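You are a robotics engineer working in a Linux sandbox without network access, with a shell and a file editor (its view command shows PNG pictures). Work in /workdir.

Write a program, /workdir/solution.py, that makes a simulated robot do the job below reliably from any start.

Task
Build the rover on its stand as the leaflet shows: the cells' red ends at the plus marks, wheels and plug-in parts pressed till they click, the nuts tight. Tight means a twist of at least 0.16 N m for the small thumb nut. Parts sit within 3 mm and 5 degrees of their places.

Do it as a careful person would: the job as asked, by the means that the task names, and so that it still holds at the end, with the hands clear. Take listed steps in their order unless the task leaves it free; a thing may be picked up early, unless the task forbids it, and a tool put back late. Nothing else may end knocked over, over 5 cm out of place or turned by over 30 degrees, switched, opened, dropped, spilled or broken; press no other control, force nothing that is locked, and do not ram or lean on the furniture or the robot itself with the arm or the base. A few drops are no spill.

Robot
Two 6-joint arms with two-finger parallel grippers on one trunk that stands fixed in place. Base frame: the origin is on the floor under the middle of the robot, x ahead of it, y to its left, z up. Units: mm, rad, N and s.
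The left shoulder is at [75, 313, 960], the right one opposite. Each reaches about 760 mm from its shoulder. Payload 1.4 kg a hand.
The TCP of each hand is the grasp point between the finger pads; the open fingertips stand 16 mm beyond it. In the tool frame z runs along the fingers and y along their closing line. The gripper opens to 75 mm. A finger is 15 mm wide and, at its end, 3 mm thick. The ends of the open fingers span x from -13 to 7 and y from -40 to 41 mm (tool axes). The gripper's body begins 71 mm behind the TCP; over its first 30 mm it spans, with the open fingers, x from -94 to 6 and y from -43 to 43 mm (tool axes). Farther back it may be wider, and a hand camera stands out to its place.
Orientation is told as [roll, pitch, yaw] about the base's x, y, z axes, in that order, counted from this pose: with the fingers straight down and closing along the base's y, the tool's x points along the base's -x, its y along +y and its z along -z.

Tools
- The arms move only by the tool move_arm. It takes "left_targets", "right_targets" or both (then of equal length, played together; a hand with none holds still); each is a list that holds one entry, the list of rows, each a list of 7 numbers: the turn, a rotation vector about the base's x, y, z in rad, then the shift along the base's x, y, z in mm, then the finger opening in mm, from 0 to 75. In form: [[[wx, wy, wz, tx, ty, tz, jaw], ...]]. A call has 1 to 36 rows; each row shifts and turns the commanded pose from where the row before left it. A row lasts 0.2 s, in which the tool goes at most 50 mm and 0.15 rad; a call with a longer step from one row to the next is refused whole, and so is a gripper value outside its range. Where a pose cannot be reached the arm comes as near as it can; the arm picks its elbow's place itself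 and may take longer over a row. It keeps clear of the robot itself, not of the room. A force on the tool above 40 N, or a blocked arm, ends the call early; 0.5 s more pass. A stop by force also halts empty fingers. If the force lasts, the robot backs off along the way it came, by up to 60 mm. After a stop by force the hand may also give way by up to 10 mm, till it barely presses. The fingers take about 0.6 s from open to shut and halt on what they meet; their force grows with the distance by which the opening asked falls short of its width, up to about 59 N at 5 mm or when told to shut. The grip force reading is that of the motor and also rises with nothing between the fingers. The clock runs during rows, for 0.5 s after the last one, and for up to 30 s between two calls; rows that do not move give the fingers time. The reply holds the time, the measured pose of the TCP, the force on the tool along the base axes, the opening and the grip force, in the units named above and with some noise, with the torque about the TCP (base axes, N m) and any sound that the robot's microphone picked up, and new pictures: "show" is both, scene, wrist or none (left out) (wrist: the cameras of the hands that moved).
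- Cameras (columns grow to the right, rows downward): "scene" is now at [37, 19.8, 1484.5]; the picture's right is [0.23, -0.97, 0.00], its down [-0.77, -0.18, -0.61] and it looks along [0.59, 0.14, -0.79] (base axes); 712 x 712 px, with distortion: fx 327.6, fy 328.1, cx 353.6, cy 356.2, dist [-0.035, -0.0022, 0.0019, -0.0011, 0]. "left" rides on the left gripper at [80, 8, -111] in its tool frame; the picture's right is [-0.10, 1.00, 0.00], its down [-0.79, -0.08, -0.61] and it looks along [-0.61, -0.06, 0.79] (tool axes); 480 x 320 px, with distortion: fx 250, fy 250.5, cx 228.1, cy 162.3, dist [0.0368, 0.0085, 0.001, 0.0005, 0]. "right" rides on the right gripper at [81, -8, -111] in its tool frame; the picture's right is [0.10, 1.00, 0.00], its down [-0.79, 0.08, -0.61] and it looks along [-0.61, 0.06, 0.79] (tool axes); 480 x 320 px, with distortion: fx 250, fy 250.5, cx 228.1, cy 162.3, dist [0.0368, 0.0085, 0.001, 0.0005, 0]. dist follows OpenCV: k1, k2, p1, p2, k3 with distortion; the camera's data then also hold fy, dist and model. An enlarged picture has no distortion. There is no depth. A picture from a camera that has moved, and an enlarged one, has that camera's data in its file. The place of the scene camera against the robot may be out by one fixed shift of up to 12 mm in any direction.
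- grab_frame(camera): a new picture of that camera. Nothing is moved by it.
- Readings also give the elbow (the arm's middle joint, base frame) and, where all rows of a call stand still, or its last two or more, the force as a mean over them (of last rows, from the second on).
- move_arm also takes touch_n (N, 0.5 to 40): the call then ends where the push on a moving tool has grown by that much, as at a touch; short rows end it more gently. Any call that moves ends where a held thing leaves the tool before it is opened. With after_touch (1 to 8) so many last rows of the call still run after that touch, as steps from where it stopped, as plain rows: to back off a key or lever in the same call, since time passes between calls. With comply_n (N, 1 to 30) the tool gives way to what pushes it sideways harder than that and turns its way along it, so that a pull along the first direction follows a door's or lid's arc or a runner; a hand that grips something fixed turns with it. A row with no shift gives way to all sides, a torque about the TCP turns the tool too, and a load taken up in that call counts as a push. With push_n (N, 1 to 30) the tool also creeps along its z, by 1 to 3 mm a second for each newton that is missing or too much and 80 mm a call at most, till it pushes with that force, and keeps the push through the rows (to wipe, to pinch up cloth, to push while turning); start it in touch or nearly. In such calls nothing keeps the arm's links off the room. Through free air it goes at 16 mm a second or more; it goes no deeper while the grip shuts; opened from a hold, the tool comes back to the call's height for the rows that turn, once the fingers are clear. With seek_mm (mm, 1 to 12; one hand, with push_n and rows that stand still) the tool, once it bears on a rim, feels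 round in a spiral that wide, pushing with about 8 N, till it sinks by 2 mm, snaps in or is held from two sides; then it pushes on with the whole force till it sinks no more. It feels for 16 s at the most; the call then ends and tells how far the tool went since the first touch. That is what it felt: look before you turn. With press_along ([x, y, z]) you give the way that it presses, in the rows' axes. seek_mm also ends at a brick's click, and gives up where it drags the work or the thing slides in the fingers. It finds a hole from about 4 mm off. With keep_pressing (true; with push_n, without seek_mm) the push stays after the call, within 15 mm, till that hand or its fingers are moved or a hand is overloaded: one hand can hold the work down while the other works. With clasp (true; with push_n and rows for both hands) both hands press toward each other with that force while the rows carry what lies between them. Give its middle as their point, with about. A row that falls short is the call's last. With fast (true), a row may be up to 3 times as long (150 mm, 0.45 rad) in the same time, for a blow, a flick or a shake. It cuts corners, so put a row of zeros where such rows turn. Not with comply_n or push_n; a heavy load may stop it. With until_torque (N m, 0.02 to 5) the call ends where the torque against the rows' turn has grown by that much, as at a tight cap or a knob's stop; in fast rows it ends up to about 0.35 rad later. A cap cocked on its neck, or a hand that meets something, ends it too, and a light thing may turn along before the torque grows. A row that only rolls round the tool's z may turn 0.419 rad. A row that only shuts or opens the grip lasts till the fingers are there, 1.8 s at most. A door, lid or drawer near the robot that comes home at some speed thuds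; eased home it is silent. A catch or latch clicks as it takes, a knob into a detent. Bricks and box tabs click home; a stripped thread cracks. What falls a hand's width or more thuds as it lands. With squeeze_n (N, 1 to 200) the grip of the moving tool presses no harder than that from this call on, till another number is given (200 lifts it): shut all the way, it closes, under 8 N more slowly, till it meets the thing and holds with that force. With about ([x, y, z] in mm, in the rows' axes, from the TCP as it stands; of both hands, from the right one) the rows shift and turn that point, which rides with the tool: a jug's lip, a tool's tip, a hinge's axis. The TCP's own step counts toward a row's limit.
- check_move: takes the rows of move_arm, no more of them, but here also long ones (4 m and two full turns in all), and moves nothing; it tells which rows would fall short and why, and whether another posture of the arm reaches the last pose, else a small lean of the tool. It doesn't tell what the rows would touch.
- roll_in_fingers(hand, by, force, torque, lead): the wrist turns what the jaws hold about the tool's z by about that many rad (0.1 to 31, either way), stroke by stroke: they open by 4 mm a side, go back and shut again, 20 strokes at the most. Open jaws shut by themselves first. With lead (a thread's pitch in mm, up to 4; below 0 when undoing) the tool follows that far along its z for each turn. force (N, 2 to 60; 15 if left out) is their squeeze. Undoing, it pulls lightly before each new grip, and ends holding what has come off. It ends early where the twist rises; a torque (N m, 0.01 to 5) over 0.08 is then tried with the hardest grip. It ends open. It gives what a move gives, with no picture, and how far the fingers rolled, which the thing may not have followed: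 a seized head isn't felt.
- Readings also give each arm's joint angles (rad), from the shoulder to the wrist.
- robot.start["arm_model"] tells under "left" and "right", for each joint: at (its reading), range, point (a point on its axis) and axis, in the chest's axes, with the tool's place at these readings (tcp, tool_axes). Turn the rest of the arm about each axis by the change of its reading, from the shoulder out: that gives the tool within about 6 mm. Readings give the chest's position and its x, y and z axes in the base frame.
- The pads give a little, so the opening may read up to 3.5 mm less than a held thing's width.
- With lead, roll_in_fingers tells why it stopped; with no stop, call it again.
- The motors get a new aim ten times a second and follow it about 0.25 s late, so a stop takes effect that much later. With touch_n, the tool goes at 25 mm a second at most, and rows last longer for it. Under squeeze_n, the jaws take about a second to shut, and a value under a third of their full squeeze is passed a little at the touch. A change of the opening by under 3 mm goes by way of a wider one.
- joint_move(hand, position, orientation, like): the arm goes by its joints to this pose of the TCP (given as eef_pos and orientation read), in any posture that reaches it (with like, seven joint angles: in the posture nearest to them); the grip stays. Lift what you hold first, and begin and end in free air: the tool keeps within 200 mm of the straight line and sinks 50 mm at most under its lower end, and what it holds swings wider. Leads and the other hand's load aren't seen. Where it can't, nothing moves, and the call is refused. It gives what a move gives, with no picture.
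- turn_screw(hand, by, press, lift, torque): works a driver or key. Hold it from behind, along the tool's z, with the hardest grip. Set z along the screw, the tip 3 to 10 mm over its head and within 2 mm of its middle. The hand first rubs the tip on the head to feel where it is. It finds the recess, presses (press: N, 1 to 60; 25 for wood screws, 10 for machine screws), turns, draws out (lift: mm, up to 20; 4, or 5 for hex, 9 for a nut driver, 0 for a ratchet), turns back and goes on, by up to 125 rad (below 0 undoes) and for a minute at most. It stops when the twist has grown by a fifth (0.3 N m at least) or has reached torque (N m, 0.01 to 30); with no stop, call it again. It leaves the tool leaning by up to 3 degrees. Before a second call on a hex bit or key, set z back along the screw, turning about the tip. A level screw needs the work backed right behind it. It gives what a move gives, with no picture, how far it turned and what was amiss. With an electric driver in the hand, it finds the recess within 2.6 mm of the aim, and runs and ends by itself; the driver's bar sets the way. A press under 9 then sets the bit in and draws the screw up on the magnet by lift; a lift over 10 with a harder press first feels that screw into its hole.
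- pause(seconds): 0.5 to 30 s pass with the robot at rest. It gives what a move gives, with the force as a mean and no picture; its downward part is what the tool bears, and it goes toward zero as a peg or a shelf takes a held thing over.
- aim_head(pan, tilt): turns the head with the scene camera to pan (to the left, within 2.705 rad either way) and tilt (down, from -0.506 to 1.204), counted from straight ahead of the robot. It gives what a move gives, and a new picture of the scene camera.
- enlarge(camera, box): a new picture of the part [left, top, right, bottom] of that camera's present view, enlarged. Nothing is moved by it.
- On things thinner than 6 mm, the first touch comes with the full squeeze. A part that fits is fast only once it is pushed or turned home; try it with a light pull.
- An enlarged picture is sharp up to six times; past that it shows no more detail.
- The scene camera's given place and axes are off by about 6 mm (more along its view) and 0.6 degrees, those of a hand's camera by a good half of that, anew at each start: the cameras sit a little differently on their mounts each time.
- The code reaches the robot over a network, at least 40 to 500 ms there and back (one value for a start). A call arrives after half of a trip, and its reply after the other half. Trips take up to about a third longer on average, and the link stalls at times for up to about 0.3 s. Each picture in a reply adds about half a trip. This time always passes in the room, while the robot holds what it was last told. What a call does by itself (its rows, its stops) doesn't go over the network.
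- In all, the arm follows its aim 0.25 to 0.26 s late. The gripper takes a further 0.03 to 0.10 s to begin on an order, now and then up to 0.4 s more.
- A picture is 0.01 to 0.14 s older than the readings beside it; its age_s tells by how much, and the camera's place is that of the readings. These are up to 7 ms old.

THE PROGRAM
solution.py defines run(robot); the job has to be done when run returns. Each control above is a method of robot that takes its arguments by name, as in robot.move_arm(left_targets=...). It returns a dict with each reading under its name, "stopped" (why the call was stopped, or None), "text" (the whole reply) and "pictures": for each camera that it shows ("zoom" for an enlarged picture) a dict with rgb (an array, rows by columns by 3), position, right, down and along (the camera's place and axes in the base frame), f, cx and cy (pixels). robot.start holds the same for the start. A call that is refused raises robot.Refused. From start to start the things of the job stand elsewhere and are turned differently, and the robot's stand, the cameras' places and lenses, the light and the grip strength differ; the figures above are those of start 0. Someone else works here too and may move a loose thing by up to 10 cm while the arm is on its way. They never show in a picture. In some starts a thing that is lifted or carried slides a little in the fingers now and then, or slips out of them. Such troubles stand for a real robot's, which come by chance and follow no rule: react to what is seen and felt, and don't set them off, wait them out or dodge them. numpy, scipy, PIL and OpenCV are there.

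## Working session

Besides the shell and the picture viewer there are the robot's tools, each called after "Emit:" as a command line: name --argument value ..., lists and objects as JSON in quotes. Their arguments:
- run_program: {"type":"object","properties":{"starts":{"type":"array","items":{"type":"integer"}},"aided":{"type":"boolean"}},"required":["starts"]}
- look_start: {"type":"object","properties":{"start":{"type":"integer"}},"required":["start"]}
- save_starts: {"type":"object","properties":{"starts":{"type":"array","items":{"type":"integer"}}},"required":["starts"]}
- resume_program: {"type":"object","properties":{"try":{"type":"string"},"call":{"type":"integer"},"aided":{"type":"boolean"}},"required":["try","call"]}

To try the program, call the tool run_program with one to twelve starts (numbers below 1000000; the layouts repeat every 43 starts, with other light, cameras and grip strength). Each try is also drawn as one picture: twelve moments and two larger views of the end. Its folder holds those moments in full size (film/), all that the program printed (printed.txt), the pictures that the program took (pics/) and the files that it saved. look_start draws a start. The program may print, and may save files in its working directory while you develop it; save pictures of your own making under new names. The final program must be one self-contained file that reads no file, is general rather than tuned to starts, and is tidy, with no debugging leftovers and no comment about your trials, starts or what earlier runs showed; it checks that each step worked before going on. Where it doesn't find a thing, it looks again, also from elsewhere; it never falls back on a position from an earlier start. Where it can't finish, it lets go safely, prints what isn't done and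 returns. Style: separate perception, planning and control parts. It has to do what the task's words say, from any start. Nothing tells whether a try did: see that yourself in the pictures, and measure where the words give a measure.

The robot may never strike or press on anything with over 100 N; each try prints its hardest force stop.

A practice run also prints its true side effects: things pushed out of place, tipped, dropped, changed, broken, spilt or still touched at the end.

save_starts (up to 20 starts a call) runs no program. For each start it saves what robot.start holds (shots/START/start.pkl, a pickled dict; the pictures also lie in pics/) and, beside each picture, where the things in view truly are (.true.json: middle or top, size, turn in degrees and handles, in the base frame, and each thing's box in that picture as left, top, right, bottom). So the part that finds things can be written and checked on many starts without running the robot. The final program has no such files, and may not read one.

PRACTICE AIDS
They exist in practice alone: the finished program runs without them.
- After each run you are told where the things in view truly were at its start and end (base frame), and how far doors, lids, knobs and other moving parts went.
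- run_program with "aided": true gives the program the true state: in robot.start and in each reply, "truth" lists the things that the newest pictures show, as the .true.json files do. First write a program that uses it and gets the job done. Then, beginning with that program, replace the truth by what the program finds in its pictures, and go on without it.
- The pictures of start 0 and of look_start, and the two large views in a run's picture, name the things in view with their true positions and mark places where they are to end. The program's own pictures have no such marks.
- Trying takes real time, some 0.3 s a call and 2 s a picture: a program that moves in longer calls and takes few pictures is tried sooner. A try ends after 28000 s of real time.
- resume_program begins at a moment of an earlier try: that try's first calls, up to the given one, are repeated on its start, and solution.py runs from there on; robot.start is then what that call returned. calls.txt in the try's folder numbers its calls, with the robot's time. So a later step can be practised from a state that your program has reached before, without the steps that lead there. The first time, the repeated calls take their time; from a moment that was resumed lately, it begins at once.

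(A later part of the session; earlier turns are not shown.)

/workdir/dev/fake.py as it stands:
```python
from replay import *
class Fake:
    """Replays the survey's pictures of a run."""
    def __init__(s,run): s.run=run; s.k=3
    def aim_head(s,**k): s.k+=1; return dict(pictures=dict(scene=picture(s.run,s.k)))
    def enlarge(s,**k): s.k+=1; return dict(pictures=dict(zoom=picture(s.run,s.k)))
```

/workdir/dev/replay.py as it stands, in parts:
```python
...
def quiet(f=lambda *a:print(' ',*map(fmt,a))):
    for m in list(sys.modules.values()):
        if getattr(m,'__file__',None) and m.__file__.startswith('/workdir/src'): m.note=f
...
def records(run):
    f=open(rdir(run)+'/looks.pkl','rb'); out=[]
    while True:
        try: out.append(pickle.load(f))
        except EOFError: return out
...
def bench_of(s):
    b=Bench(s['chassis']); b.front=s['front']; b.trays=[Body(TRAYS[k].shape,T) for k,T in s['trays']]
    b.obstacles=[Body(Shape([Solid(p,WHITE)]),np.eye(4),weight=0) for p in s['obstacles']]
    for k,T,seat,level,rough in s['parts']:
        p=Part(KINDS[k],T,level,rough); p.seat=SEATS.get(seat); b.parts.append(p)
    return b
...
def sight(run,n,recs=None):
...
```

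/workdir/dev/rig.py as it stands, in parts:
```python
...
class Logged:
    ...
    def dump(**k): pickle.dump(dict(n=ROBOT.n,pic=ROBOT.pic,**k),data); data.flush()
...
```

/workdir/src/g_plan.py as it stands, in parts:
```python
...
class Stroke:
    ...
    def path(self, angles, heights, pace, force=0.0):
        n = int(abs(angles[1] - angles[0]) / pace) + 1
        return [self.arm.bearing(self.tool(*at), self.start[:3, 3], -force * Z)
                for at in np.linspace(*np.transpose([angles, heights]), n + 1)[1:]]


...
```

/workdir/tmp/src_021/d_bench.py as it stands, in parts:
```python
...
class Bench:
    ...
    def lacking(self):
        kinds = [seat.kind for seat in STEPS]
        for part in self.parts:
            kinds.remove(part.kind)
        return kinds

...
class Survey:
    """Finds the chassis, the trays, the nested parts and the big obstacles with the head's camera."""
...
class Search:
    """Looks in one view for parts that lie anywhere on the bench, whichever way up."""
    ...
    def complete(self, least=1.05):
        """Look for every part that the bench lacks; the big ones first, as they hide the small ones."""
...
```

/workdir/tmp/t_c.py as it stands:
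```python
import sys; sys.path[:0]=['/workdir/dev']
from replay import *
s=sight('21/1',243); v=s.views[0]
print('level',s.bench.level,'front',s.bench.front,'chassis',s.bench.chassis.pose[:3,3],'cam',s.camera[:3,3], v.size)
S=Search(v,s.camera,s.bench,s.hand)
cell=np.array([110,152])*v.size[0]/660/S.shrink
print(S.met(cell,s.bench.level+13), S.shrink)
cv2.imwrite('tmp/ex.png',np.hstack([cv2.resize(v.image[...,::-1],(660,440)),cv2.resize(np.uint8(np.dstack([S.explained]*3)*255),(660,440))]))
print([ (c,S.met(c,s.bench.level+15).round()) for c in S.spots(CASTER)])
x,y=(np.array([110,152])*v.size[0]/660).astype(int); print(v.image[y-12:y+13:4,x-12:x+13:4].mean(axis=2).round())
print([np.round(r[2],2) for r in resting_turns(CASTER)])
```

```bash
cd /workdir; python3 tmp/t_c.py; grep -n "found\|doubted\|!!" runs/021_start1/log.txt | cut -c1-140 | head -70
```

```text
level 754.3739205914525 front 181.56734933029009 chassis [359.57  28.66 789.77] cam [ 300.99   56.08 1005.56] [480 320]
[155.7  112.61 767.37] 1.0
[((np.int64(89), np.int64(111)), array([164., 107., 769.])), ((np.int64(380), np.int64(46)), array([409.,  -0., 769.])), ((np.int64(393), np.int64(74)), array([408., -28., 769.])), ((np.int64(81), np.int64(98)), array([167., 120., 769.])), ((np.int64(387), np.int64(60)), array([409., -14., 769.])), ((np.int64(413), np.int64(305)), array([ 320., -299.,  769.]))]
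[[ 46.  51.  62.  77.  49.  46.  21.]
 [ 76.  81.  67.  67.  71.  63.  49.]
 [112. 125.  90.  79.  67.  76.  62.]
 [ 39. 155. 175.  97.  77.  68.  76.]
 [  5. 105. 101.  84.  89.  73.  75.]
 [ 59.  13.  82.  81.  86.  67.  63.]
 [154.  71.  48.  39.  44.  65.  29.]]
[array([0., 0., 1.]), array([-0.,  0., -1.]), array([-0.87, -0.36,  0.33]), array([-0.29,  0.96,  0.  ])]
1:13 found caster [201.7 137.8 777.4] 1.00 True 1.82
2:13 found spacer [375.6 272.8 778.5] 1.00 True 1.35
3:13 found spacer [496.7 312.0 778.5] 1.00 True 1.42
4:13 found spacer [327.5 314.0 778.5] 1.00 True 1.33
18:47 found line sensor [166.6 375.8 764.5] 1.00 True 1.35
68:112 !! line sensor: the fingers do not get round the line sensor
74:121 !! line sensor: the line sensor is hidden from the left hand's camera
78:127 !! line sensor: the line sensor is not where it was
80:140 found line sensor [166.8 375.4 764.5] 1.00 True 1.56
87:150 !! line sensor: the fingers do not get round the line sensor
91:156 !! line sensor: the line sensor is hidden from the left hand's camera
136:227 !! caster: the caster has slipped
140:245 doubted caster [532.1 -67.4 767.5] 1.00 True 0.80
142:247 found caster [542.0 -51.2 767.7] -0.00 True 1.24
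145:250 !! caster: the caster is not where it was
149:267 doubted caster [534.6 -73.0 767.5] 1.00 True 0.94
151:269 found caster [540.8 -49.5 767.5] 1.00 True 1.28
154:272 !! caster: the caster is not where it was
158:289 doubted caster [535.0 -81.3 766.6] 0.33 True 0.88
160:291 found caster [534.6 -81.5 767.5] 1.00 True 1.23
163:294 !! caster: the caster is not where it was
167:311 doubted caster [533.8 -78.8 766.6] 0.33 True 0.99
169:313 found caster [535.3 -82.1 767.5] 1.00 True 1.29
172:316 !! caster: the caster is not where it was
177:336 found caster [550.6 -104.0 766.6] 0.33 True 1.06
180:339 !! caster: the caster is not where it was
185:358 found caster [549.7 -101.2 767.7] 0.00 True 1.11
188:361 !! caster: the caster is not where it was
192:378 doubted caster [557.0 44.4 767.5] 1.00 True 0.81
194:380 doubted caster [558.4 -110.6 767.7] -0.00 True 1.03
199:391 doubted caster [561.8 -95.0 766.6] 0.33 True 0.83
202:406 !! caster: the caster is nowhere to be seen
206:422 doubted caster [534.9 -81.5 766.6] 0.33 True 0.84
208:424 found caster [543.0 -52.1 767.5] 1.00 True 1.29
211:428 !! caster: the caster is not where it was
215:445 doubted caster [533.3 -77.2 766.6] 0.33 True 0.93
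217:447 found caster [535.2 -82.1 767.5] 1.00 True 1.26
220:450 !! caster: the caster is not where it was
224:468 doubted caster [557.7 43.9 767.5] 1.00 True 0.84
226:470 found caster [541.8 -50.9 767.5] 1.00 True 1.27
229:473 !! caster: the caster is not where it was
233:491 doubted caster [536.2 -83.1 766.6] 0.33 True 0.90
235:493 found caster [535.5 -82.4 767.5] 1.00 True 1.23
238:496 !! caster: the caster is not where it was
242:513 doubted caster [557.6 43.9 767.7] -0.00 True 0.81
244:515 found caster [552.6 -98.9 767.5] 1.00 True 1.10
247:518 !! caster: the caster is not where it was
251:535 doubted caster [557.6 37.9 767.7] -0.00 True 0.82
253:537 found caster [548.5 -101.1 766.7] 0.33 True 1.07
256:540 !! caster: the caster is not where it was
261:559 doubted caster [556.6 -106.7 766.6] 0.33 True 1.04
268:585 !! caster: the caster is nowhere to be seen
272:601 doubted caster [536.6 -84.4 766.6] 0.33 True 0.86
274:603 found caster [539.6 -49.2 767.8] 0.00 True 1.23
277:607 !! caster: the caster is not where it was
281:624 doubted caster [534.3 -79.7 766.6] 0.33 True 0.82
283:626 found caster [542.9 -51.9 767.5] 1.00 True 1.28
286:630 !! caster: the caster is not where it was
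290:647 doubted caster [536.4 -84.2 766.6] 0.33 True 1.02
292:649 found caster [535.3 -81.9 767.5] 1.00 True 1.27
295:652 !! caster: the caster is not where it was
```

View /workdir/tmp/ex.png

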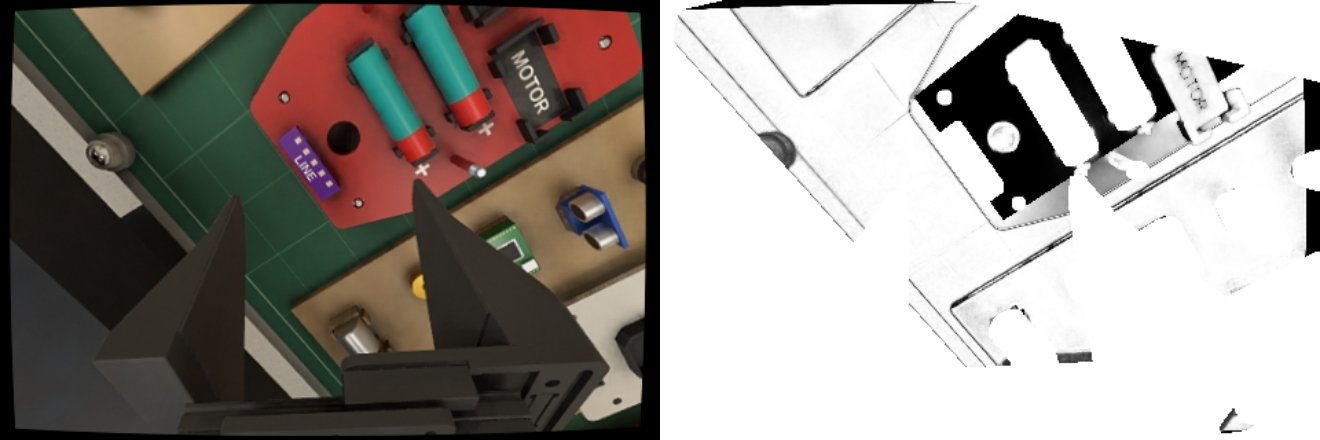

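```bash
cd /workdir; cat src/c_vision.py | sed -n 1,140p; sed -n 60,155p src/a_geometry.py
```

```text
from b_models import *


# ======================================================================
# Perception: fitting the edges of known shapes to pictures
# ======================================================================

class View:
    """An undistorted picture with the place that the robot reports for its camera."""

    def __init__(self, picture):
        rgb = np.ascontiguousarray(picture["rgb"])
        self.f, self.centre = picture["f"], np.array([picture["cx"], picture["cy"]], float)
        if "dist" in picture:
            lens = np.array([[self.f, 0, picture["cx"]], [0, picture["fy"], picture["cy"]], [0, 0, 1]])
            ideal = lens.copy()
            ideal[1, 1] = self.f
            rgb = cv2.undistort(rgb, lens, np.asarray(picture["dist"], float), None, ideal)
        self.image = rgb
        self.size = np.array(rgb.shape[1::-1])
        u, _, v = np.linalg.svd(np.c_[picture["right"], picture["down"], picture["along"]])
        self.reported = pose(picture["position"], u @ v)
        self.blurs = {}

    @classmethod
    def joined(cls, pictures, wide):
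        """One view made of several enlargements of a wide view, all brought to its exposure."""
        views = [cls(p) for p in pictures]
        whole = views[0]
        low = np.min([v.rays((0, 0))[:2] for v in views], axis=0) * whole.f
        high = np.max([v.rays(v.size - 1)[:2] for v in views], axis=0) * whole.f
        size = (high - low).astype(int)
        image = np.zeros((size[1], size[0], 3), np.uint8)
        for v in views:
            scale = whole.f / v.f
            grid = np.stack(np.meshgrid(*(np.linspace(20, n - 20, 30) for n in v.size)), axis=-1)
            gain = np.median((wide.colours(wide.pixels(v.rays(grid)), 1.2) + 1) / (v.colours(grid, 6.0) + 1), axis=(0, 1))
            cv2.warpAffine(cv2.transform(v.image, np.diag(gain)), np.c_[scale * np.eye(2), -low - scale * v.centre], tuple(size), image,
                           borderMode=cv2.BORDER_TRANSPARENT)
        whole.image, whole.size, whole.centre = image, size, -low
        return whole

    def pixels(self, points):
        return self.f * points[..., :2] / np.maximum(points[..., 2:], 1.0) + self.centre

    def rays(self, pixels):
        flat = (np.asarray(pixels, float) - self.centre) / self.f
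        return np.concatenate([flat, np.ones(flat.shape[:-1] + (1,))], axis=-1)

    def holds(self, pixels, margin=0):
        return np.all((pixels >= margin) & (pixels <= self.size - 1 - margin), axis=-1)

    def colours(self, pixels, blur=0.0):
        """The picture's colours at an array of pixels of shape (rows, columns, 2)."""
        if blur not in self.blurs:
            self.blurs[blur] = cv2.GaussianBlur(self.image, (0, 0), blur) if blur else self.image
        return cv2.remap(self.blurs[blur], pixels.astype(np.float32), None, cv2.INTER_LINEAR,
                         borderMode=cv2.BORDER_REPLICATE).astype(np.float32)


class Body:
    """A shape at a pose: in the world, or in the camera's frame if it rides with the camera.

    spread is the covariance of (turn, shift) in which a fit may move it; None keeps it fixed.
    A body with weight 0 only hides others. Bodies with a leader move along with that one.
    """

    def __init__(self, shape, at, spread=None, riding=False, weight=1.0, leader=None):
        self.shape, self.pose, self.spread = shape, at, spread
        self.riding, self.weight, self.leader = riding, weight, leader
        self.support, self.count, self.doubt = 0.0, 0, spread

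    def seen_from(self, camera):
        return self.pose if self.riding else inverse(camera) @ self.pose


def spread(turns, shifts, axes=None):
    """A covariance of (turn, shift) from deviations in degrees and mm along the given axes."""
    deviation = np.r_[np.radians(np.broadcast_to(turns, 3)), np.broadcast_to(shifts, 3)]
    frame = np.kron(np.eye(2), np.eye(3) if axes is None else axes[:3, :3])
    return frame @ np.diag(np.maximum(deviation, 1e-5) ** 2) @ frame.T


def entries(rays, normals, offsets):
    """Where rays from the origin enter a convex solid, infinite for those that miss it, and by which face."""
    slope = rays @ normals.T + 1e-12
    reach = offsets / slope
    entry = np.where(slope < 0, reach, -np.inf)
    face = entry.argmax(axis=1)
    entry = entry[np.arange(len(rays)), face]
    return np.where((entry < np.where(slope > 0, reach, np.inf).min(axis=1)) & (entry > 0), entry, np.inf), face


def first_faces(view, T, shape, pixels, depth=None):
    """For each pixel the face of a shape that its ray meets first and before depth, or -1; lowers depth."""
    depth = np.full(len(pixels), np.inf) if depth is None else depth
    rays, faces = view.rays(pixels), np.full(len(pixels), -1)
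    points = apply(T, shape.points)
    corners = view.pixels(points)
    starts = [a for a, _ in shape.point_ranges]
    low, high = np.minimum.reduceat(corners, starts), np.maximum.reduceat(corners, starts)
    behind = np.minimum.reduceat(points[:, 2], starts) < 1
    low[behind], high[behind] = -np.inf, np.inf
    normals = shape.planes[:, :3] @ T[:3, :3].T
    offsets = normals @ T[:3, 3] - shape.planes[:, 3]
    u, v = pixels.T
    for k in np.flatnonzero(np.all((high >= pixels.min(axis=0)) & (low <= pixels.max(axis=0)), axis=1)):
        near = np.flatnonzero((u >= low[k, 0]) & (u <= high[k, 0]) & (v >= low[k, 1]) & (v <= high[k, 1]))
        if len(near):
            a, b = shape.face_ranges[k]
            entry, face = entries(rays[near], normals[a:b], offsets[a:b])
            hit = entry < depth[near]
            depth[near[hit]], faces[near[hit]] = entry[hit], face[hit] + a
    return faces


def cast(view, camera, bodies, pixels):
    """For each pixel: the depth and colour of the first surface that its ray meets, and whether it shines."""
    depth, colour, shiny = np.full(len(pixels), np.inf), np.full((len(pixels), 3), np.nan), np.zeros(len(pixels), bool)
    for body in bodies if len(pixels) else ():
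        shape, T = body.shape, body.seen_from(camera)
        faces = first_faces(view, T, shape, pixels, depth)
        hit = faces >= 0
        upward = shape.planes[faces[hit], :3] @ T[:3, :3].T @ camera[2, :3]
        colour[hit] = shape.colours[faces[hit]] * (0.62 + 0.38 * np.clip(upward, -0.3, 1))[:, None]
        shiny[hit] = shape.shiny[faces[hit]]
    return depth, colour, shiny


class Outline:
    """Points on the visible edges of some bodies, with the colours expected on both sides."""

    def __init__(self, view, camera, bodies, step, side):
        found = [self.on_edges(view, camera, body, i, step) for i, body in enumerate(bodies) if body.weight]
        self.body, self.ends, self.share, self.local, self.pixel, self.normal, depth = map(np.concatenate, zip(*found))
        offset = self.normal * side
        met, colour, shiny = cast(view, camera, bodies, np.vstack([self.pixel, self.pixel - offset, self.pixel + offset]))
        met, colour, shiny = met.reshape(3, -1), colour.reshape(3, -1, 3), shiny.reshape(3, -1)
        self.before, self.after, self.shiny = colour[1], colour[2], shiny[1] | shiny[2]
        contrast = np.linalg.norm(self.after - self.before, axis=1) / np.linalg.norm(self.after + self.before + 30, axis=1)

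def nudged(T, step):
    """T turned about its own origin by step[:3] and shifted by step[3:], in the parent's axes."""
    return pose(T[:3, 3] + step[3:], turn(step[:3]) @ T[:3, :3])


def shifted(T, shift):
    return pose(T[:3, 3] + shift, T[:3, :3])


def difference(A, B):
    """The step that nudges pose B into pose A."""
    return np.r_[turn_of(A[:3, :3] @ B[:3, :3].T), A[:3, 3] - B[:3, 3]]


def heading(T):
    return np.arctan2(T[1, 0] - T[0, 1], T[0, 0] + T[1, 1])


def length(v):
    return float(np.linalg.norm(v))


class Solid:
    """The convex hull of some points. A plain solid hides things but offers no edges of its own."""

    def __init__(self, points, colour, plain=False, shiny=False):
        self.points = np.asarray(points, float)
        self.colour, self.plain, self.shiny = colour, plain, shiny

    def at(self, place=(0, 0, 0), axes=None):
        return Solid(apply(pose(place, axes), self.points), self.colour, self.plain, self.shiny)


def prism(outline, z0, z1, colour, **kind):
    return Solid([(x, y, z) for z in (z0, z1) for x, y in outline], colour, **kind)


def box(x0, x1, y0, y1, z0, z1, colour, **kind):
    return prism([(x0, y0), (x1, y0), (x1, y1), (x0, y1)], z0, z1, colour, **kind)


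def lathe(profile, colour, sides=24, **kind):
    """A solid of revolution about z from (radius, z) pairs."""
    a = np.arange(sides) * 2 * np.pi / sides
    mean = 2 / (1 + np.cos(np.pi / sides))
    return Solid(np.vstack([np.c_[r * mean * np.cos(a), r * mean * np.sin(a), np.full(sides, z)]
                            for r, z in profile]), colour, **kind)


def cylinder(r, z0, z1, colour, sides=24, **kind):
    return lathe([(r, z0), (r, z1)], colour, sides, **kind)


def rounded(corners, radius, steps=5):
    """An anticlockwise outline with its corners rounded."""
    corners, points = np.asarray(corners, float), []
    for i, c in enumerate(corners):
        a, b = unit(c - corners[i - 1]), unit(corners[(i + 1) % len(corners)] - c)
        bend = np.arccos(a @ b)
        middle = c + unit(b - a) * radius / np.cos(bend / 2)
        angles = np.arctan2(-a[0], a[1]) + np.linspace(0, bend, steps)
        points += list(middle + radius * np.c_[np.cos(angles), np.sin(angles)])
    return points


class Shape:
    """Solids compiled into flat arrays of corners, faces and edges."""

    def __init__(self, solids):
        self.solids = solids
        planes, edges, sides, owner, self.face_ranges, self.point_ranges = [], [], [], [], [], []
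        n_points = n_faces = 0
        for k, solid in enumerate(solids):
            hull = ConvexHull(solid.points)
            _, first, face = np.unique(np.round(hull.equations, 5) + 0.0, axis=0,
                                       return_index=True, return_inverse=True)
            face = face.ravel()
            for corner in range(3):
                other = face[hull.neighbors[:, corner]]
                keep = (face < other) & (not solid.plain)
                edges.append(np.delete(hull.simplices, corner, axis=1)[keep] + n_points)
                sides.append(np.c_[face, other][keep] + n_faces)
            planes.append(hull.equations[first])
            owner += [k] * len(first)
            self.face_ranges.append((n_faces, n_faces + len(first)))
            self.point_ranges.append((n_points, n_points + len(solid.points)))
            n_points += len(solid.points)
            n_faces += len(first)
        self.points = np.vstack([s.points for s in solids])
        self.planes, self.edges, self.sides = np.vstack(planes), np.vstack(edges), np.vstack(sides)
        self.owner = np.array(owner)
        self.colours = np.array([s.colour or (np.nan,) * 3 for s in solids], float)[self.owner]
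        self.shiny = np.array([s.shiny for s in solids])[self.owner]
        normals = self.planes[:, :3]
        self.sharp = np.sum(normals[self.sides[:, 0]] * normals[self.sides[:, 1]], axis=1) < 0.6
```

```bash
cd /workdir; grep -n "found\|doubted\|!!" runs/021_start{4,6,0,10,11}/log.txt | grep -v "lost the nut" | cut -c1-140 | head -70; python3 - <<'EOF'
import sys; sys.path[:0]=['/workdir/dev']
from replay import *
s=sight('21/1',247)
for o in s.bench.obstacles: p=o.shape.points; print(p.min(axis=0).round(),p.max(axis=0).round())
EOF
python3 dev/replay.py 21/1 wide plain 245 247 269 382 21/4 wide 0 2>&1 | tail -1
```

```text
runs/021_start4/log.txt:1:11 found control module [285.0 -424.0 752.2] 1.00 True 1.11
runs/021_start4/log.txt:2:11 found line sensor [284.2 230.6 752.8] 1.00 True 1.60
runs/021_start4/log.txt:3:11 found caster [621.8 -29.0 755.7] 1.00 True 1.79
runs/021_start4/log.txt:4:11 found spacer [617.9 232.2 756.7] 1.00 True 1.34
runs/021_start4/log.txt:5:11 found spacer [572.0 228.2 766.7] 1.00 True 1.26
runs/021_start4/log.txt:6:11 found spacer [536.3 204.6 766.7] 1.00 True 1.16
runs/021_start4/log.txt:32:57 !! The cell has not gone in.
runs/021_start4/log.txt:56:91 !! front cell: the cell has slipped
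runs/021_start4/log.txt:57:101 found cell [442.5 122.9 761.5] 0.99 True 1.35
runs/021_start4/log.txt:81:135 !! line sensor: the line sensor is not where it was
runs/021_start4/log.txt:82:144 found line sensor [284.2 230.9 752.8] 1.00 True 1.63
runs/021_start4/log.txt:86:149 !! line sensor: the line sensor is not where it was
runs/021_start4/log.txt:97:189 !! line sensor: the line sensor is nowhere to be seen
runs/021_start4/log.txt:98:197 found line sensor [284.1 230.9 752.8] 1.00 True 1.63
runs/021_start4/log.txt:102:202 !! line sensor: the line sensor is not where it was
runs/021_start4/log.txt:103:211 found line sensor [284.1 230.9 752.8] 1.00 True 1.63
runs/021_start4/log.txt:157:303 !! The caster has not gone in.
runs/021_start4/log.txt:166:319 !! The caster has not gone in.
runs/021_start4/log.txt:218:405 !! The motor has not gone in.
runs/021_start6/log.txt:1:11 found caster [485.6 112.3 757.0] 1.00 True 1.59
runs/021_start6/log.txt:2:11 found spacer [599.1 195.8 767.9] 1.00 True 1.37
runs/021_start6/log.txt:3:11 found spacer [615.2 293.9 767.9] 1.00 True 1.33
runs/021_start6/log.txt:4:11 found spacer [659.3 308.3 750.0] 0.00 True 1.09
runs/021_start6/log.txt:157:246 !! right motor: the motor has slipped
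runs/021_start6/log.txt:158:258 found motor [310.7 -69.7 756.3] 1.00 True 1.62
runs/021_start6/log.txt:236:374 !! The spacer has not gone in.
runs/021_start6/log.txt:273:426 !! The spacer has not gone in.
runs/021_start6/log.txt:289:447 !! The spacer has not gone in.
runs/021_start6/log.txt:305:469 !! The spacer has not gone in.
runs/021_start6/log.txt:321:488 !! The spacer has not gone in.
runs/021_start0/log.txt:1:11 found caster [379.3 24.2 762.6] 1.00 True 1.82
runs/021_start0/log.txt:2:11 found spacer [617.0 315.8 773.6] 1.00 True 1.26
runs/021_start0/log.txt:3:11 found spacer [539.1 316.5 773.6] 1.00 True 1.16
runs/021_start0/log.txt:4:11 found spacer [390.7 354.2 755.7] -0.00 True 1.15
runs/021_start0/log.txt:50:83 !! The cell has not gone in.
runs/021_start0/log.txt:152:238 !! right motor: the fingers have not shut on the motor as they should
runs/021_start0/log.txt:160:253 !! right motor: the fingers have not shut on the motor as they should
runs/021_start0/log.txt:349:539 !! The nut has not gone in.
runs/021_start0/log.txt:361:558 !! The nut has not gone in.
runs/021_start0/log.txt:373:574 !! The nut has not gone in.
runs/021_start0/log.txt:385:592 !! The nut has not gone in.
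runs/021_start0/log.txt:585:904 !! The nut has not gone in.
runs/021_start0/log.txt:591:914 !! right nut: the right arm was stopped: stopped in row 1 (right hand): the force on the tool passed its lim
runs/021_start0/log.txt:594:929 found nut [491.8 -13.9 756.1] 1.00 True 1.71
runs/021_start10/log.txt:1:11 found caster [660.0 171.2 754.2] 0.32 True 1.61
runs/021_start10/log.txt:2:11 found spacer [319.7 348.3 756.1] 1.00 True 1.41
runs/021_start10/log.txt:3:11 found spacer [570.7 260.1 766.1] 1.00 True 1.37
runs/021_start10/log.txt:4:11 found spacer [674.4 293.5 756.1] 1.00 True 1.30
runs/021_start10/log.txt:29:52 !! The cell has not gone in.
runs/021_start10/log.txt:78:125 !! The line sensor has not gone in.
runs/021_start10/log.txt:154:231 !! The motor has not gone in.
runs/021_start10/log.txt:259:402 !! The spacer has not gone in.
runs/021_start10/log.txt:268:416 !! The spacer has not gone in.
runs/021_start10/log.txt:276:430 !! The spacer has not gone in.
runs/021_start10/log.txt:292:453 !! The spacer has not gone in.
runs/021_start10/log.txt:313:492 !! The spacer has not gone in.
runs/021_start10/log.txt:321:505 !! The spacer has not gone in.
runs/021_start10/log.txt:550:860 !! right nut: the fingers do not get round the nut
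runs/021_start11/log.txt:1:11 found caster [278.5 65.2 759.3] 1.00 True 1.70
runs/021_start11/log.txt:2:11 found spacer [480.7 296.3 770.3] 1.00 True 1.31
runs/021_start11/log.txt:3:11 found spacer [406.2 330.9 770.3] 1.00 True 1.21
runs/021_start11/log.txt:4:11 doubted spacer [542.0 350.9 752.4] 0.00 True 1.02
runs/021_start11/log.txt:13:30 doubted spacer [654.1 96.2 760.3] 1.00 True 1.04
runs/021_start11/log.txt:15:32 doubted spacer [467.2 169.4 760.3] 1.00 True 0.99
runs/021_start11/log.txt:17:34 doubted spacer [631.6 168.9 760.3] 1.00 True 1.00
runs/021_start11/log.txt:19:37 doubted spacer [600.9 -64.7 760.2] 1.00 True 0.93
runs/021_start11/log.txt:21:40 doubted spacer [442.1 361.3 770.3] 1.00 True 0.81
runs/021_start11/log.txt:23:43 doubted spacer [245.0 -392.4 760.2] 1.00 True 1.00
runs/021_start11/log.txt:26:48 found spacer [542.3 351.0 752.4] -0.00 True 1.18
runs/021_start11/log.txt:128:191 !! The motor has not gone in.
[ 641. -331.  754.] [ 960. -301. 1054.]
[ 643. -301.  754.] [ 960. -271. 1054.]
[ 643. -271.  754.] [ 960. -241. 1054.]
[ 643. -241.  754.] [ 960. -211. 1054.]
[ 643. -211.  754.] [ 960. -181. 1054.]
[ 643. -181.  754.] [ 960. -151. 1054.]
[ 621. -151.  754.] [ 960. -121. 1054.]
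[ 527. -121.  754.] [ 960.  -91. 1054.]
[527. -91. 754.] [ 960.  -61. 1054.]
[527. -61. 754.] [ 960.  -31. 1054.]
[533. -31. 754.] [ 960.   -1. 1054.]
[541.  -1. 754.] [ 960.   29. 1054.]
[551.  29. 754.] [ 960.   59. 1054.]
[555.  59. 754.] [ 960.   89. 1054.]
[561.  89. 754.] [ 960.  119. 1054.]
[569. 119. 754.] [ 960.  149. 1054.]
[575. 149. 754.] [ 960.  179. 1054.]
[585. 179. 754.] [ 960.  209. 1054.]
[589. 209. 754.] [ 960.  239. 1054.]
[595. 239. 754.] [ 960.  269. 1054.]
[601. 269. 754.] [ 960.  299. 1054.]
[609. 299. 754.] [ 960.  329. 1054.]
[643. 329. 754.] [ 960.  359. 1054.]
[643. 359. 754.] [ 960.  389. 1054.]
[ 274. -597.  754.] [ 526. -349.  809.]
ValueError: max() iterable argument is empty
```

```bash
cd /workdir; sed -n 76,112p runs/021_start4/log.txt | cut -c1-220; python3 dev/replay.py 21/4 both 135 149 214 2>&1 | tail -1
```

```text
129 left <0.4 0.0 0.2 | -0.2 -0.5 -0.0> 0.66 190
129 === front cell OK t 177 cpu 17 real 268
129 carry line sensor left cost 0.6 w46 +12 +14 (15, 0, 37, 0.3) (14, 0, 37, 0.32) from [284. 231. 743.]
135   look l <-0.1 0.1 0.3 | -0.5 0.8 -0.3> 0.75 463 
135 locate line sensor <0.0 -0.1 -2.2 | -0.8 -0.2 0.0> True [0.18] 345
135 !! line sensor: the line sensor is not where it was
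144 found line sensor [284.2 230.9 752.8] 1.00 True 1.63
144 carry line sensor left cost 1.6 w46 +12 +14 (15, 0, 36, 0.3) (14, 0, 37, 0.32) from [284. 231. 743.]
149   look l <0.0 -0.0 0.1 | 0.4 0.4 -0.0> 0.73 437 
149 locate line sensor <-0.1 -0.2 -1.8 | -0.9 -0.6 -0.0> True [0.20] 334
149 !! line sensor: the line sensor is not where it was
160   look l <-0.2 0.0 -0.1 | 0.0 -1.8 1.1> 0.73 328 
162   look l <-0.4 0.0 -0.2 | 0.1 -1.7 -0.3> 0.63 148 
164   look l <-0.0 -0.1 0.1 | -0.2 0.7 1.2> 0.73 250 
166   look l <-0.2 0.1 -0.2 | -0.4 -1.5 -0.7> 0.86 107 
169   look r <-0.1 0.5 0.0 | 0.8 1.6 0.9> 0.79 814 
171   look r <0.3 0.2 0.3 | 0.6 0.9 0.7> 0.76 925 
173   look r <0.1 0.1 0.1 | 0.3 1.0 -0.3> 0.87 721 
176   look r <0.3 -0.3 -0.0 | -0.5 -2.3 -0.0> 0.85 683 
178   look r <0.1 0.1 0.3 | -0.5 1.0 -0.8> 0.73 223 
180   look r <-0.1 0.0 -0.1 | -0.3 -1.0 -0.3> 0.65 226 
189 !! line sensor: the line sensor is nowhere to be seen
197 found line sensor [284.1 230.9 752.8] 1.00 True 1.63
197 carry line sensor left cost 3.6 w46 +12 +14 (15, 0, 36, 0.3) (14, 0, 37, 0.32) from [284. 231. 743.]
202   look l <0.1 0.0 0.3 | -1.7 1.4 -0.1> 0.76 462 
202 locate line sensor <0.1 -0.1 -1.5 | -0.7 -0.7 0.0> True [0.19] 323
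202 !! line sensor: the line sensor is not where it was
211 found line sensor [284.1 230.9 752.8] 1.00 True 1.63
211 carry line sensor left cost 4.3 w14 +12 +12 (0, 0, 51, 0.32) (0, 0, 52, 0.32) from [284. 231. 743.] -> [327. -24. 743.]
216   look l <-0.1 -0.0 -0.1 | -0.1 -1.0 -0.1> 0.56 556 
216 locate line sensor <1.6 -17.0 -5.4 | 5.7 -1.7 5.0> False [0.50 0.79 0.48 0.43 0.93 0.49] 309
216 carry line sensor left cost 4.3 w14 +12 +12 (3, 1, 49, 0.32) (15, 0, 67, 0.3) from [290. 229. 748.] -> [327. -24. 743.]
221   look l <-0.0 0.0 -0.1 | 0.0 -0.5 -0.3> 0.59 618 
221 locate line sensor <0.1 0.0 0.0 | -0.2 0.0 0.2> False [0.89] 299
224   look l <-0.0 0.0 -0.2 | -0.4 -1.0 0.3> 0.56 490 
224 locate line sensor <-0.5 0.3 -0.1 | -0.1 -0.2 0.2> False [0.87] 309
227 down <0.0 0.0 -0.3 | 0.6 -0.7 1.0>
```

View /workdir/tmp/ov.png

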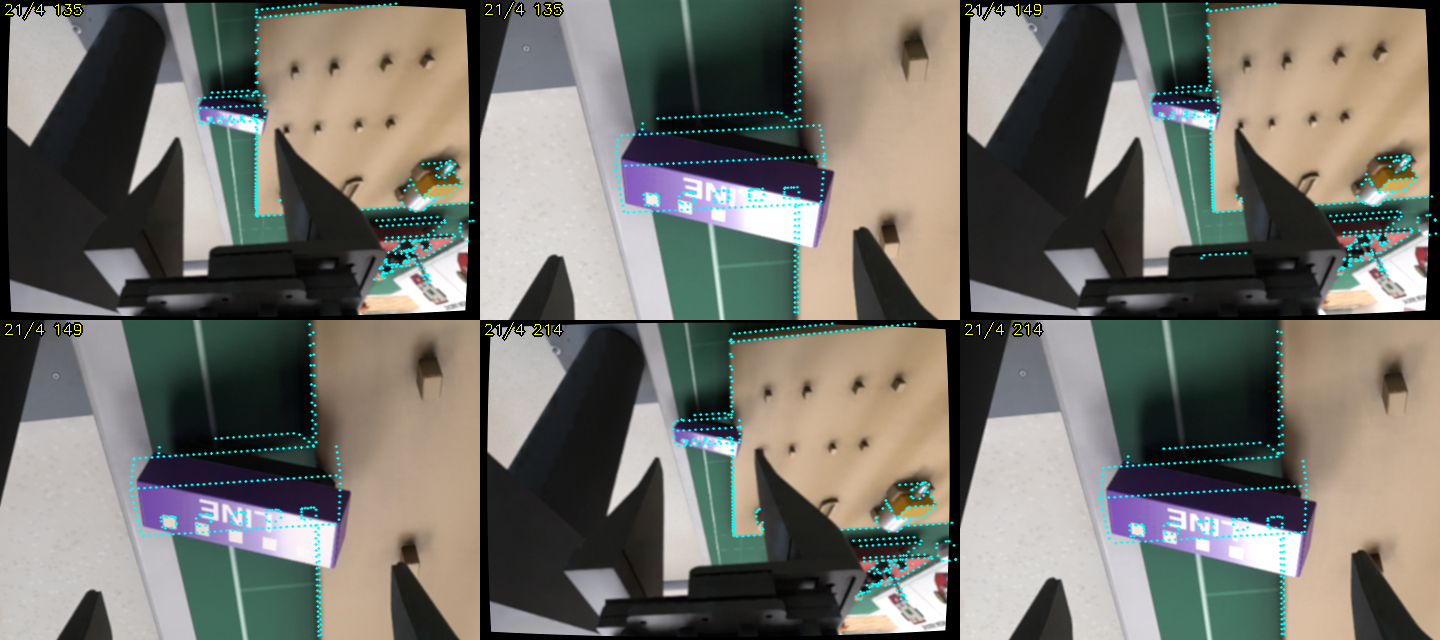

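```bash
cd /workdir; cat > tmp/t_search.py <<'EOF'
import sys,time; sys.path[:0]=['/workdir/dev']
from replay import *
from fake import Fake
import d_bench
out=[]
quiet(lambda *a: out.append(f"{a[0][0]}:{a[1][:6]}({a[2][0]:.0f},{a[2][1]:.0f},{a[2][2]:.0f}|{a[3]:.1f},{a[4]:d}){a[5]:.2f}") if a[0] in('found','doubted') else None)
what=sys.argv[1]
if 's' in what:
  for s in (0,1,3,4,5,6,9,10,11,12,13,14):
    fn=f'/workdir/tmp/sv_{s}.pkl'
    if not os.path.exists(fn):
        sv=Survey(Fake(f'21/{s}')); b,v=sv.run(); pickle.dump((rig.snap(b) if hasattr(rig,'snap') else None,v,sv.camera),open(fn,'wb'))
    st,v,cam=pickle.load(open(fn,'rb')); b=bench_of(st); t=time.time(); out.clear()
    Search(v,cam,b).complete(); print(s,*out,f'{time.time()-t:.0f}s',flush=True)
if 'h' in what:
  for run,lo,hi in (('21/1',240,270),('21/1',375,400),('21/4',160,181),('21/11',28,49),('21/1',28,48)):
    recs=records(run)
    for r in recs:
        if r['what']=='look' and lo<=r['n']<=hi and r['part'] is None and r['ok']:
            s=sight(run,r['n'],recs); out.clear(); t=time.time()
            if s.bench.lacking(): Search(s.views[0],s.camera,s.bench,s.hand).complete(); print(run,r['n'],*out,f'{time.time()-t:.0f}s',flush=True)
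EOF
grep -n "def " dev/rig.py
```

```text
8:    def __init__(s,robot): s.r=robot; s.start=robot.start; s.Refused=robot.Refused; s.n=0; s.t=0; s.pic=3
9:    def __getattr__(s,name):
11:        def call(**k):
23:def fmt(x):
33:def note(*a): LOG.write(f'{ROBOT.n} '+' '.join(map(fmt,a))+'\n'); LOG.flush()
34:def stamp(label): note('===',label,'t',int(ROBOT.t),'cpu',int(time.process_time()),'real',int(time.time()-T0))
35:def state(bench):
38:def install(robot):
44:    def dump(**k): pickle.dump(dict(n=ROBOT.n,pic=ROBOT.pic,**k),data); data.flush()
46:    def place_camera(self,*a):
52:    def logged_fit(self,at,*a,**k):
54:    def next_carry(self,seat):
58:def drive(robot,steps,upto=1e9):
```

```bash
cd /workdir; sed -i 's/rig.snap(b) if hasattr(rig,.snap.) else None/rig.state(b)/' tmp/t_search.py; cat dev/rig.py; export OMP_NUM_THREADS=1; (time python3 tmp/t_search.py s > tmp/base_s.txt) 2>&1 | grep real & (time python3 tmp/t_search.py h > tmp/base_h.txt) 2>&1 | grep real; wait; cat tmp/base_s.txt tmp/base_h.txt
```

```text
"""Development harness: call log and data for offline overlays."""
import sys,os,pickle,time,re,builtins,traceback
from h_work import *
import h_work, f_eyes
class TimeUp(BaseException): pass
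class Logged:
    limit=1e9
    def __init__(s,robot): s.r=robot; s.start=robot.start; s.Refused=robot.Refused; s.n=0; s.t=0; s.pic=3
    def __getattr__(s,name):
        f=getattr(s.r,name)
        def call(**k):
            if time.time()-T0>s.limit: raise TimeUp()
            r=f(**k); s.n+=1; s.t=r.get('t',s.t); s.pic+=len(r.get('pictures') or ())
            if name in('move_arm','pause'):
                a='left' if 'left_targets' in k else 'right'; rows=np.array(k.get(a+'_targets',[[[0]*7]])[0])
                TRACE.write(f"{s.n} t{s.t} {a[0]} rows {len(rows)} sum {np.round(rows[:,:6].sum(0),2).tolist()} jaw {rows[-1,6]:.0f} pos {r.get(a+'_eef_pos')} ori {r.get(a+'_orientation')} F {r.get(a+'_wrist_force')} w {r.get(a+'_gripper_width')}\n"); TRACE.flush()
            known=r'^(t|stops so far|\w+ joints allow a turn.*|left_\S+|right_\S+|left_joint angles|right_joint angles|left_mean force|right_mean force|chest position|chest axes|head pan, tilt):'
            extra=[l for l in r['text'].split('\n') if l.strip() and not re.match(known,l) and 'every row is in reach' not in l] if name not in('grab_frame','enlarge','aim_head') else []
            t=' | '.join(extra).replace('the force on the tool changed by as much as was asked; the commanded pose now lies on the row\'s line, as far along as the tool got','touch').replace('; the commanded pose is now the measured one','')
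            if extra or r.get('stopped'): LOG.write(f"   [{s.n} {name} {({a:b for a,b in k.items() if 'targets' not in a and a not in('show','squeeze_n')}) or ''}] {t[:400]}\n"); LOG.flush()
            return r
        return call
def fmt(x):
    if isinstance(x,Carry):
        c=x; a,b=c.start@c.grasp,c.goal@c.grasp; d=lambda T:(int(np.degrees(np.arccos(min(1,-T[2,2])))),int(np.degrees(np.arcsin(T[2,1]))),int(np.degrees(np.arcsin(-T[2,:3]@c.arm.mount[:3,2]))),round(float(c.arm.margin(c.arm.calibration.joints(T))),2))
        return f"{c.arm.name} cost {c.cost:.1f} w{c.width:.0f} +{c.opening-c.width:.0f} +{c.release-c.width:.0f} {d(a)} {d(b)} from {c.start[:3,3].round()}"+('' if c.seat else f' -> {c.goal[:3,3].round()}')
    if isinstance(x,np.ndarray):
        if x.shape==(6,): return '<'+' '.join(f'{v:.1f}' for v in np.degrees(x[:3]))+' | '+' '.join(f'{v:.1f}' for v in x[3:])+'>'
        return '['+' '.join(f'{v:.1f}' for v in x.ravel())+']'
    if isinstance(x,list): return '['+' '.join(map(fmt,x))+']'
    return f'{x:.2f}' if isinstance(x,(float,np.floating)) else str(x)
ROBOT=None; LOG=None; T0=time.time()
def note(*a): LOG.write(f'{ROBOT.n} '+' '.join(map(fmt,a))+'\n'); LOG.flush()
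def stamp(label): note('===',label,'t',int(ROBOT.t),'cpu',int(time.process_time()),'real',int(time.time()-T0))
def state(bench):
    return dict(chassis=bench.chassis.pose,front=bench.front,trays=[([t.shape for t in TRAYS].index(b.shape),b.pose) for b in bench.trays],
                obstacles=[b.shape.solids[0].points for b in bench.obstacles],parts=[(p.kind.name,p.pose,p.seat and p.seat.name,p.level,p.rough) for p in bench.parts])
def install(robot):
    global ROBOT,LOG,TRACE
    TRACE=open('trace.txt','w')
    ROBOT=Logged(robot); LOG=open('log.txt','w'); data=open('looks.pkl','wb')
    for m in list(sys.modules.values()):
        if getattr(m,'__file__',None) and m.__file__.startswith('/workdir/src'): m.note=note; m.print=lambda *a: note('!!',*a)
    def dump(**k): pickle.dump(dict(n=ROBOT.n,pic=ROBOT.pic,**k),data); data.flush()
    place,fit,plan=Sight.place_camera,Sight.fit,Planner.next_carry
    def place_camera(self,*a):
        arm=self.arm; before=dict(guess=arm.pose@arm.mount,expected=arm.calibration.spread(arm.q,(arm.pose@arm.mount)[:3,3]))
        ok=place(self,*a)
        dump(what='look',arm=arm.name,q=arm.q,ok=ok,mount=arm.mount,width=arm.width,camera=arm.pose@arm.mount,views=len(self.views),bench=state(self.bench),
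             part=self.bench.parts.index(self.part) if self.part in self.bench.parts else None,hold=arm.hold if arm.load is not None else None,**before)
        return ok
    def logged_fit(self,at,*a,**k):
        b=fit(self,at,*a,**k); dump(what='fit',start=at,pose=b.pose,support=b.support,count=b.count); return b
    def next_carry(self,seat):
        dump(what='plan',seat=seat.name,bench=state(self.bench),arms=[(a.q,a.mount,a.calibration.state,a.shunned) for a in self.arms]); return plan(self,seat)
    Sight.place_camera,Sight.fit,Planner.next_carry=place_camera,logged_fit,next_carry
    return ROBOT
def drive(robot,steps,upto=1e9):
    robot=install(robot); robot.limit=upto
    try:
        b=Builder(robot); stamp('surveyed'); b.prepare(); stamp('prepared'); failed=0
        for k in steps:
            try: ok=b.mount(STEPS[k])
            except Exception:
                ok=False; LOG.write(traceback.format_exc()); print(traceback.format_exc()[-300:]); b.hands.recover(b.carry)
            stamp(STEPS[k].name+(' OK' if ok else ' FAILED'))
            if not ok: print('failed',STEPS[k].name); failed+=1
            if failed: break
        b.stand_clear(); stamp('end')
    except TimeUp: stamp('time up')
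    except Exception: LOG.write(traceback.format_exc()); print(traceback.format_exc()[-600:])
real	0m30.706s
real	0m44.606s
0 f:caster(379,24,763|1.0,1)1.82 f:spacer(617,316,774|1.0,1)1.26 f:spacer(539,316,774|1.0,1)1.16 f:spacer(391,354,756|-0.0,1)1.15 2s
1 f:caster(202,138,777|1.0,1)1.82 f:spacer(376,273,778|1.0,1)1.35 f:spacer(497,312,778|1.0,1)1.42 f:spacer(328,314,778|1.0,1)1.33 2s
3 f:caster(229,128,762|1.0,1)1.83 f:spacer(550,292,763|1.0,1)1.39 f:spacer(497,159,773|1.0,1)1.32 f:spacer(467,286,773|1.0,1)1.30 2s
4 f:contro(285,-424,752|1.0,1)1.11 f:line s(284,231,753|1.0,1)1.60 f:caster(622,-29,756|1.0,1)1.79 f:spacer(618,232,757|1.0,1)1.34 f:spacer(572,228,767|1.0,1)1.26 f:spacer(536,205,767|1.0,1)1.16 6s
5 f:caster(516,50,769|1.0,1)1.72 f:spacer(594,202,760|1.0,1)1.40 f:spacer(420,182,770|1.0,1)1.33 2s
6 f:caster(486,112,757|1.0,1)1.59 f:spacer(599,196,768|1.0,1)1.37 f:spacer(615,294,768|1.0,1)1.33 f:spacer(659,308,750|0.0,1)1.09 2s
9 f:caster(598,104,776|1.0,1)1.59 f:spacer(642,271,777|1.0,1)1.38 f:spacer(679,275,767|1.0,1)1.37 f:spacer(530,239,777|1.0,1)1.25 1s
10 f:caster(660,171,754|0.3,1)1.61 f:spacer(320,348,756|1.0,1)1.41 f:spacer(571,260,766|1.0,1)1.37 f:spacer(674,293,756|1.0,1)1.30 1s
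11 f:caster(278,65,759|1.0,1)1.70 f:spacer(481,296,770|1.0,1)1.31 f:spacer(406,331,770|1.0,1)1.21 d:spacer(542,351,752|0.0,1)1.02 2s
12 f:caster(381,249,775|1.0,1)1.67 f:spacer(653,329,766|1.0,1)1.33 f:spacer(667,295,766|1.0,1)1.32 f:spacer(705,300,766|1.0,1)1.24 2s
13 f:caster(318,202,755|1.0,1)1.82 f:spacer(517,193,766|1.0,1)1.35 f:spacer(698,206,756|1.0,1)1.31 f:spacer(617,216,766|1.0,1)1.25 2s
14 f:caster(302,147,767|1.0,1)1.67 f:spacer(498,105,768|1.0,1)1.35 f:spacer(557,212,758|1.0,1)1.32 f:spacer(480,227,768|1.0,1)1.28 2s
21/1 241 0s
21/1 243 1s
21/1 245 d:caster(532,-67,767|1.0,1)0.80 1s
21/1 247 f:caster(542,-51,768|-0.0,1)1.24 2s
21/1 263 0s
21/1 265 1s
21/1 267 d:caster(535,-73,767|1.0,1)0.94 2s
21/1 269 f:caster(541,-49,767|1.0,1)1.28 2s
21/1 376 1s
21/1 378 d:caster(533,-71,768|1.0,1)0.99 2s
21/1 380 f:caster(543,-51,767|1.0,1)1.26 2s
21/1 382 0s
21/1 385 1s
21/1 388 0s
21/1 391 f:caster(532,-89,767|1.0,1)1.06 2s
21/1 393 0s
21/1 395 0s
21/4 160 d:line s(287,232,753|1.0,1)1.03 2s
21/4 162 0s
21/4 164 0s
21/4 166 0s
21/4 169 0s
21/4 171 1s
21/4 173 0s
21/4 176 1s
21/4 178 0s
21/4 180 0s
21/11 28 d:spacer(492,318,770|1.0,1)0.85 1s
21/11 30 d:spacer(654,96,760|1.0,1)1.04 1s
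21/11 32 d:spacer(467,169,760|1.0,1)0.99 1s
21/11 34 d:spacer(632,169,760|1.0,1)1.00 1s
21/11 37 d:spacer(601,-65,760|1.0,1)0.93 1s
21/11 40 d:spacer(442,361,770|1.0,1)0.81 1s
21/11 43 d:spacer(245,-392,760|1.0,1)1.00 1s
21/11 45 0s
21/11 48 f:spacer(542,351,752|-0.0,1)1.18 0s
21/1 28 0s
21/1 30 0s
21/1 32 1s
21/1 35 0s
21/1 38 0s
21/1 41 0s
21/1 44 0s
21/1 47 f:line s(167,376,765|1.0,1)1.35 2s
```

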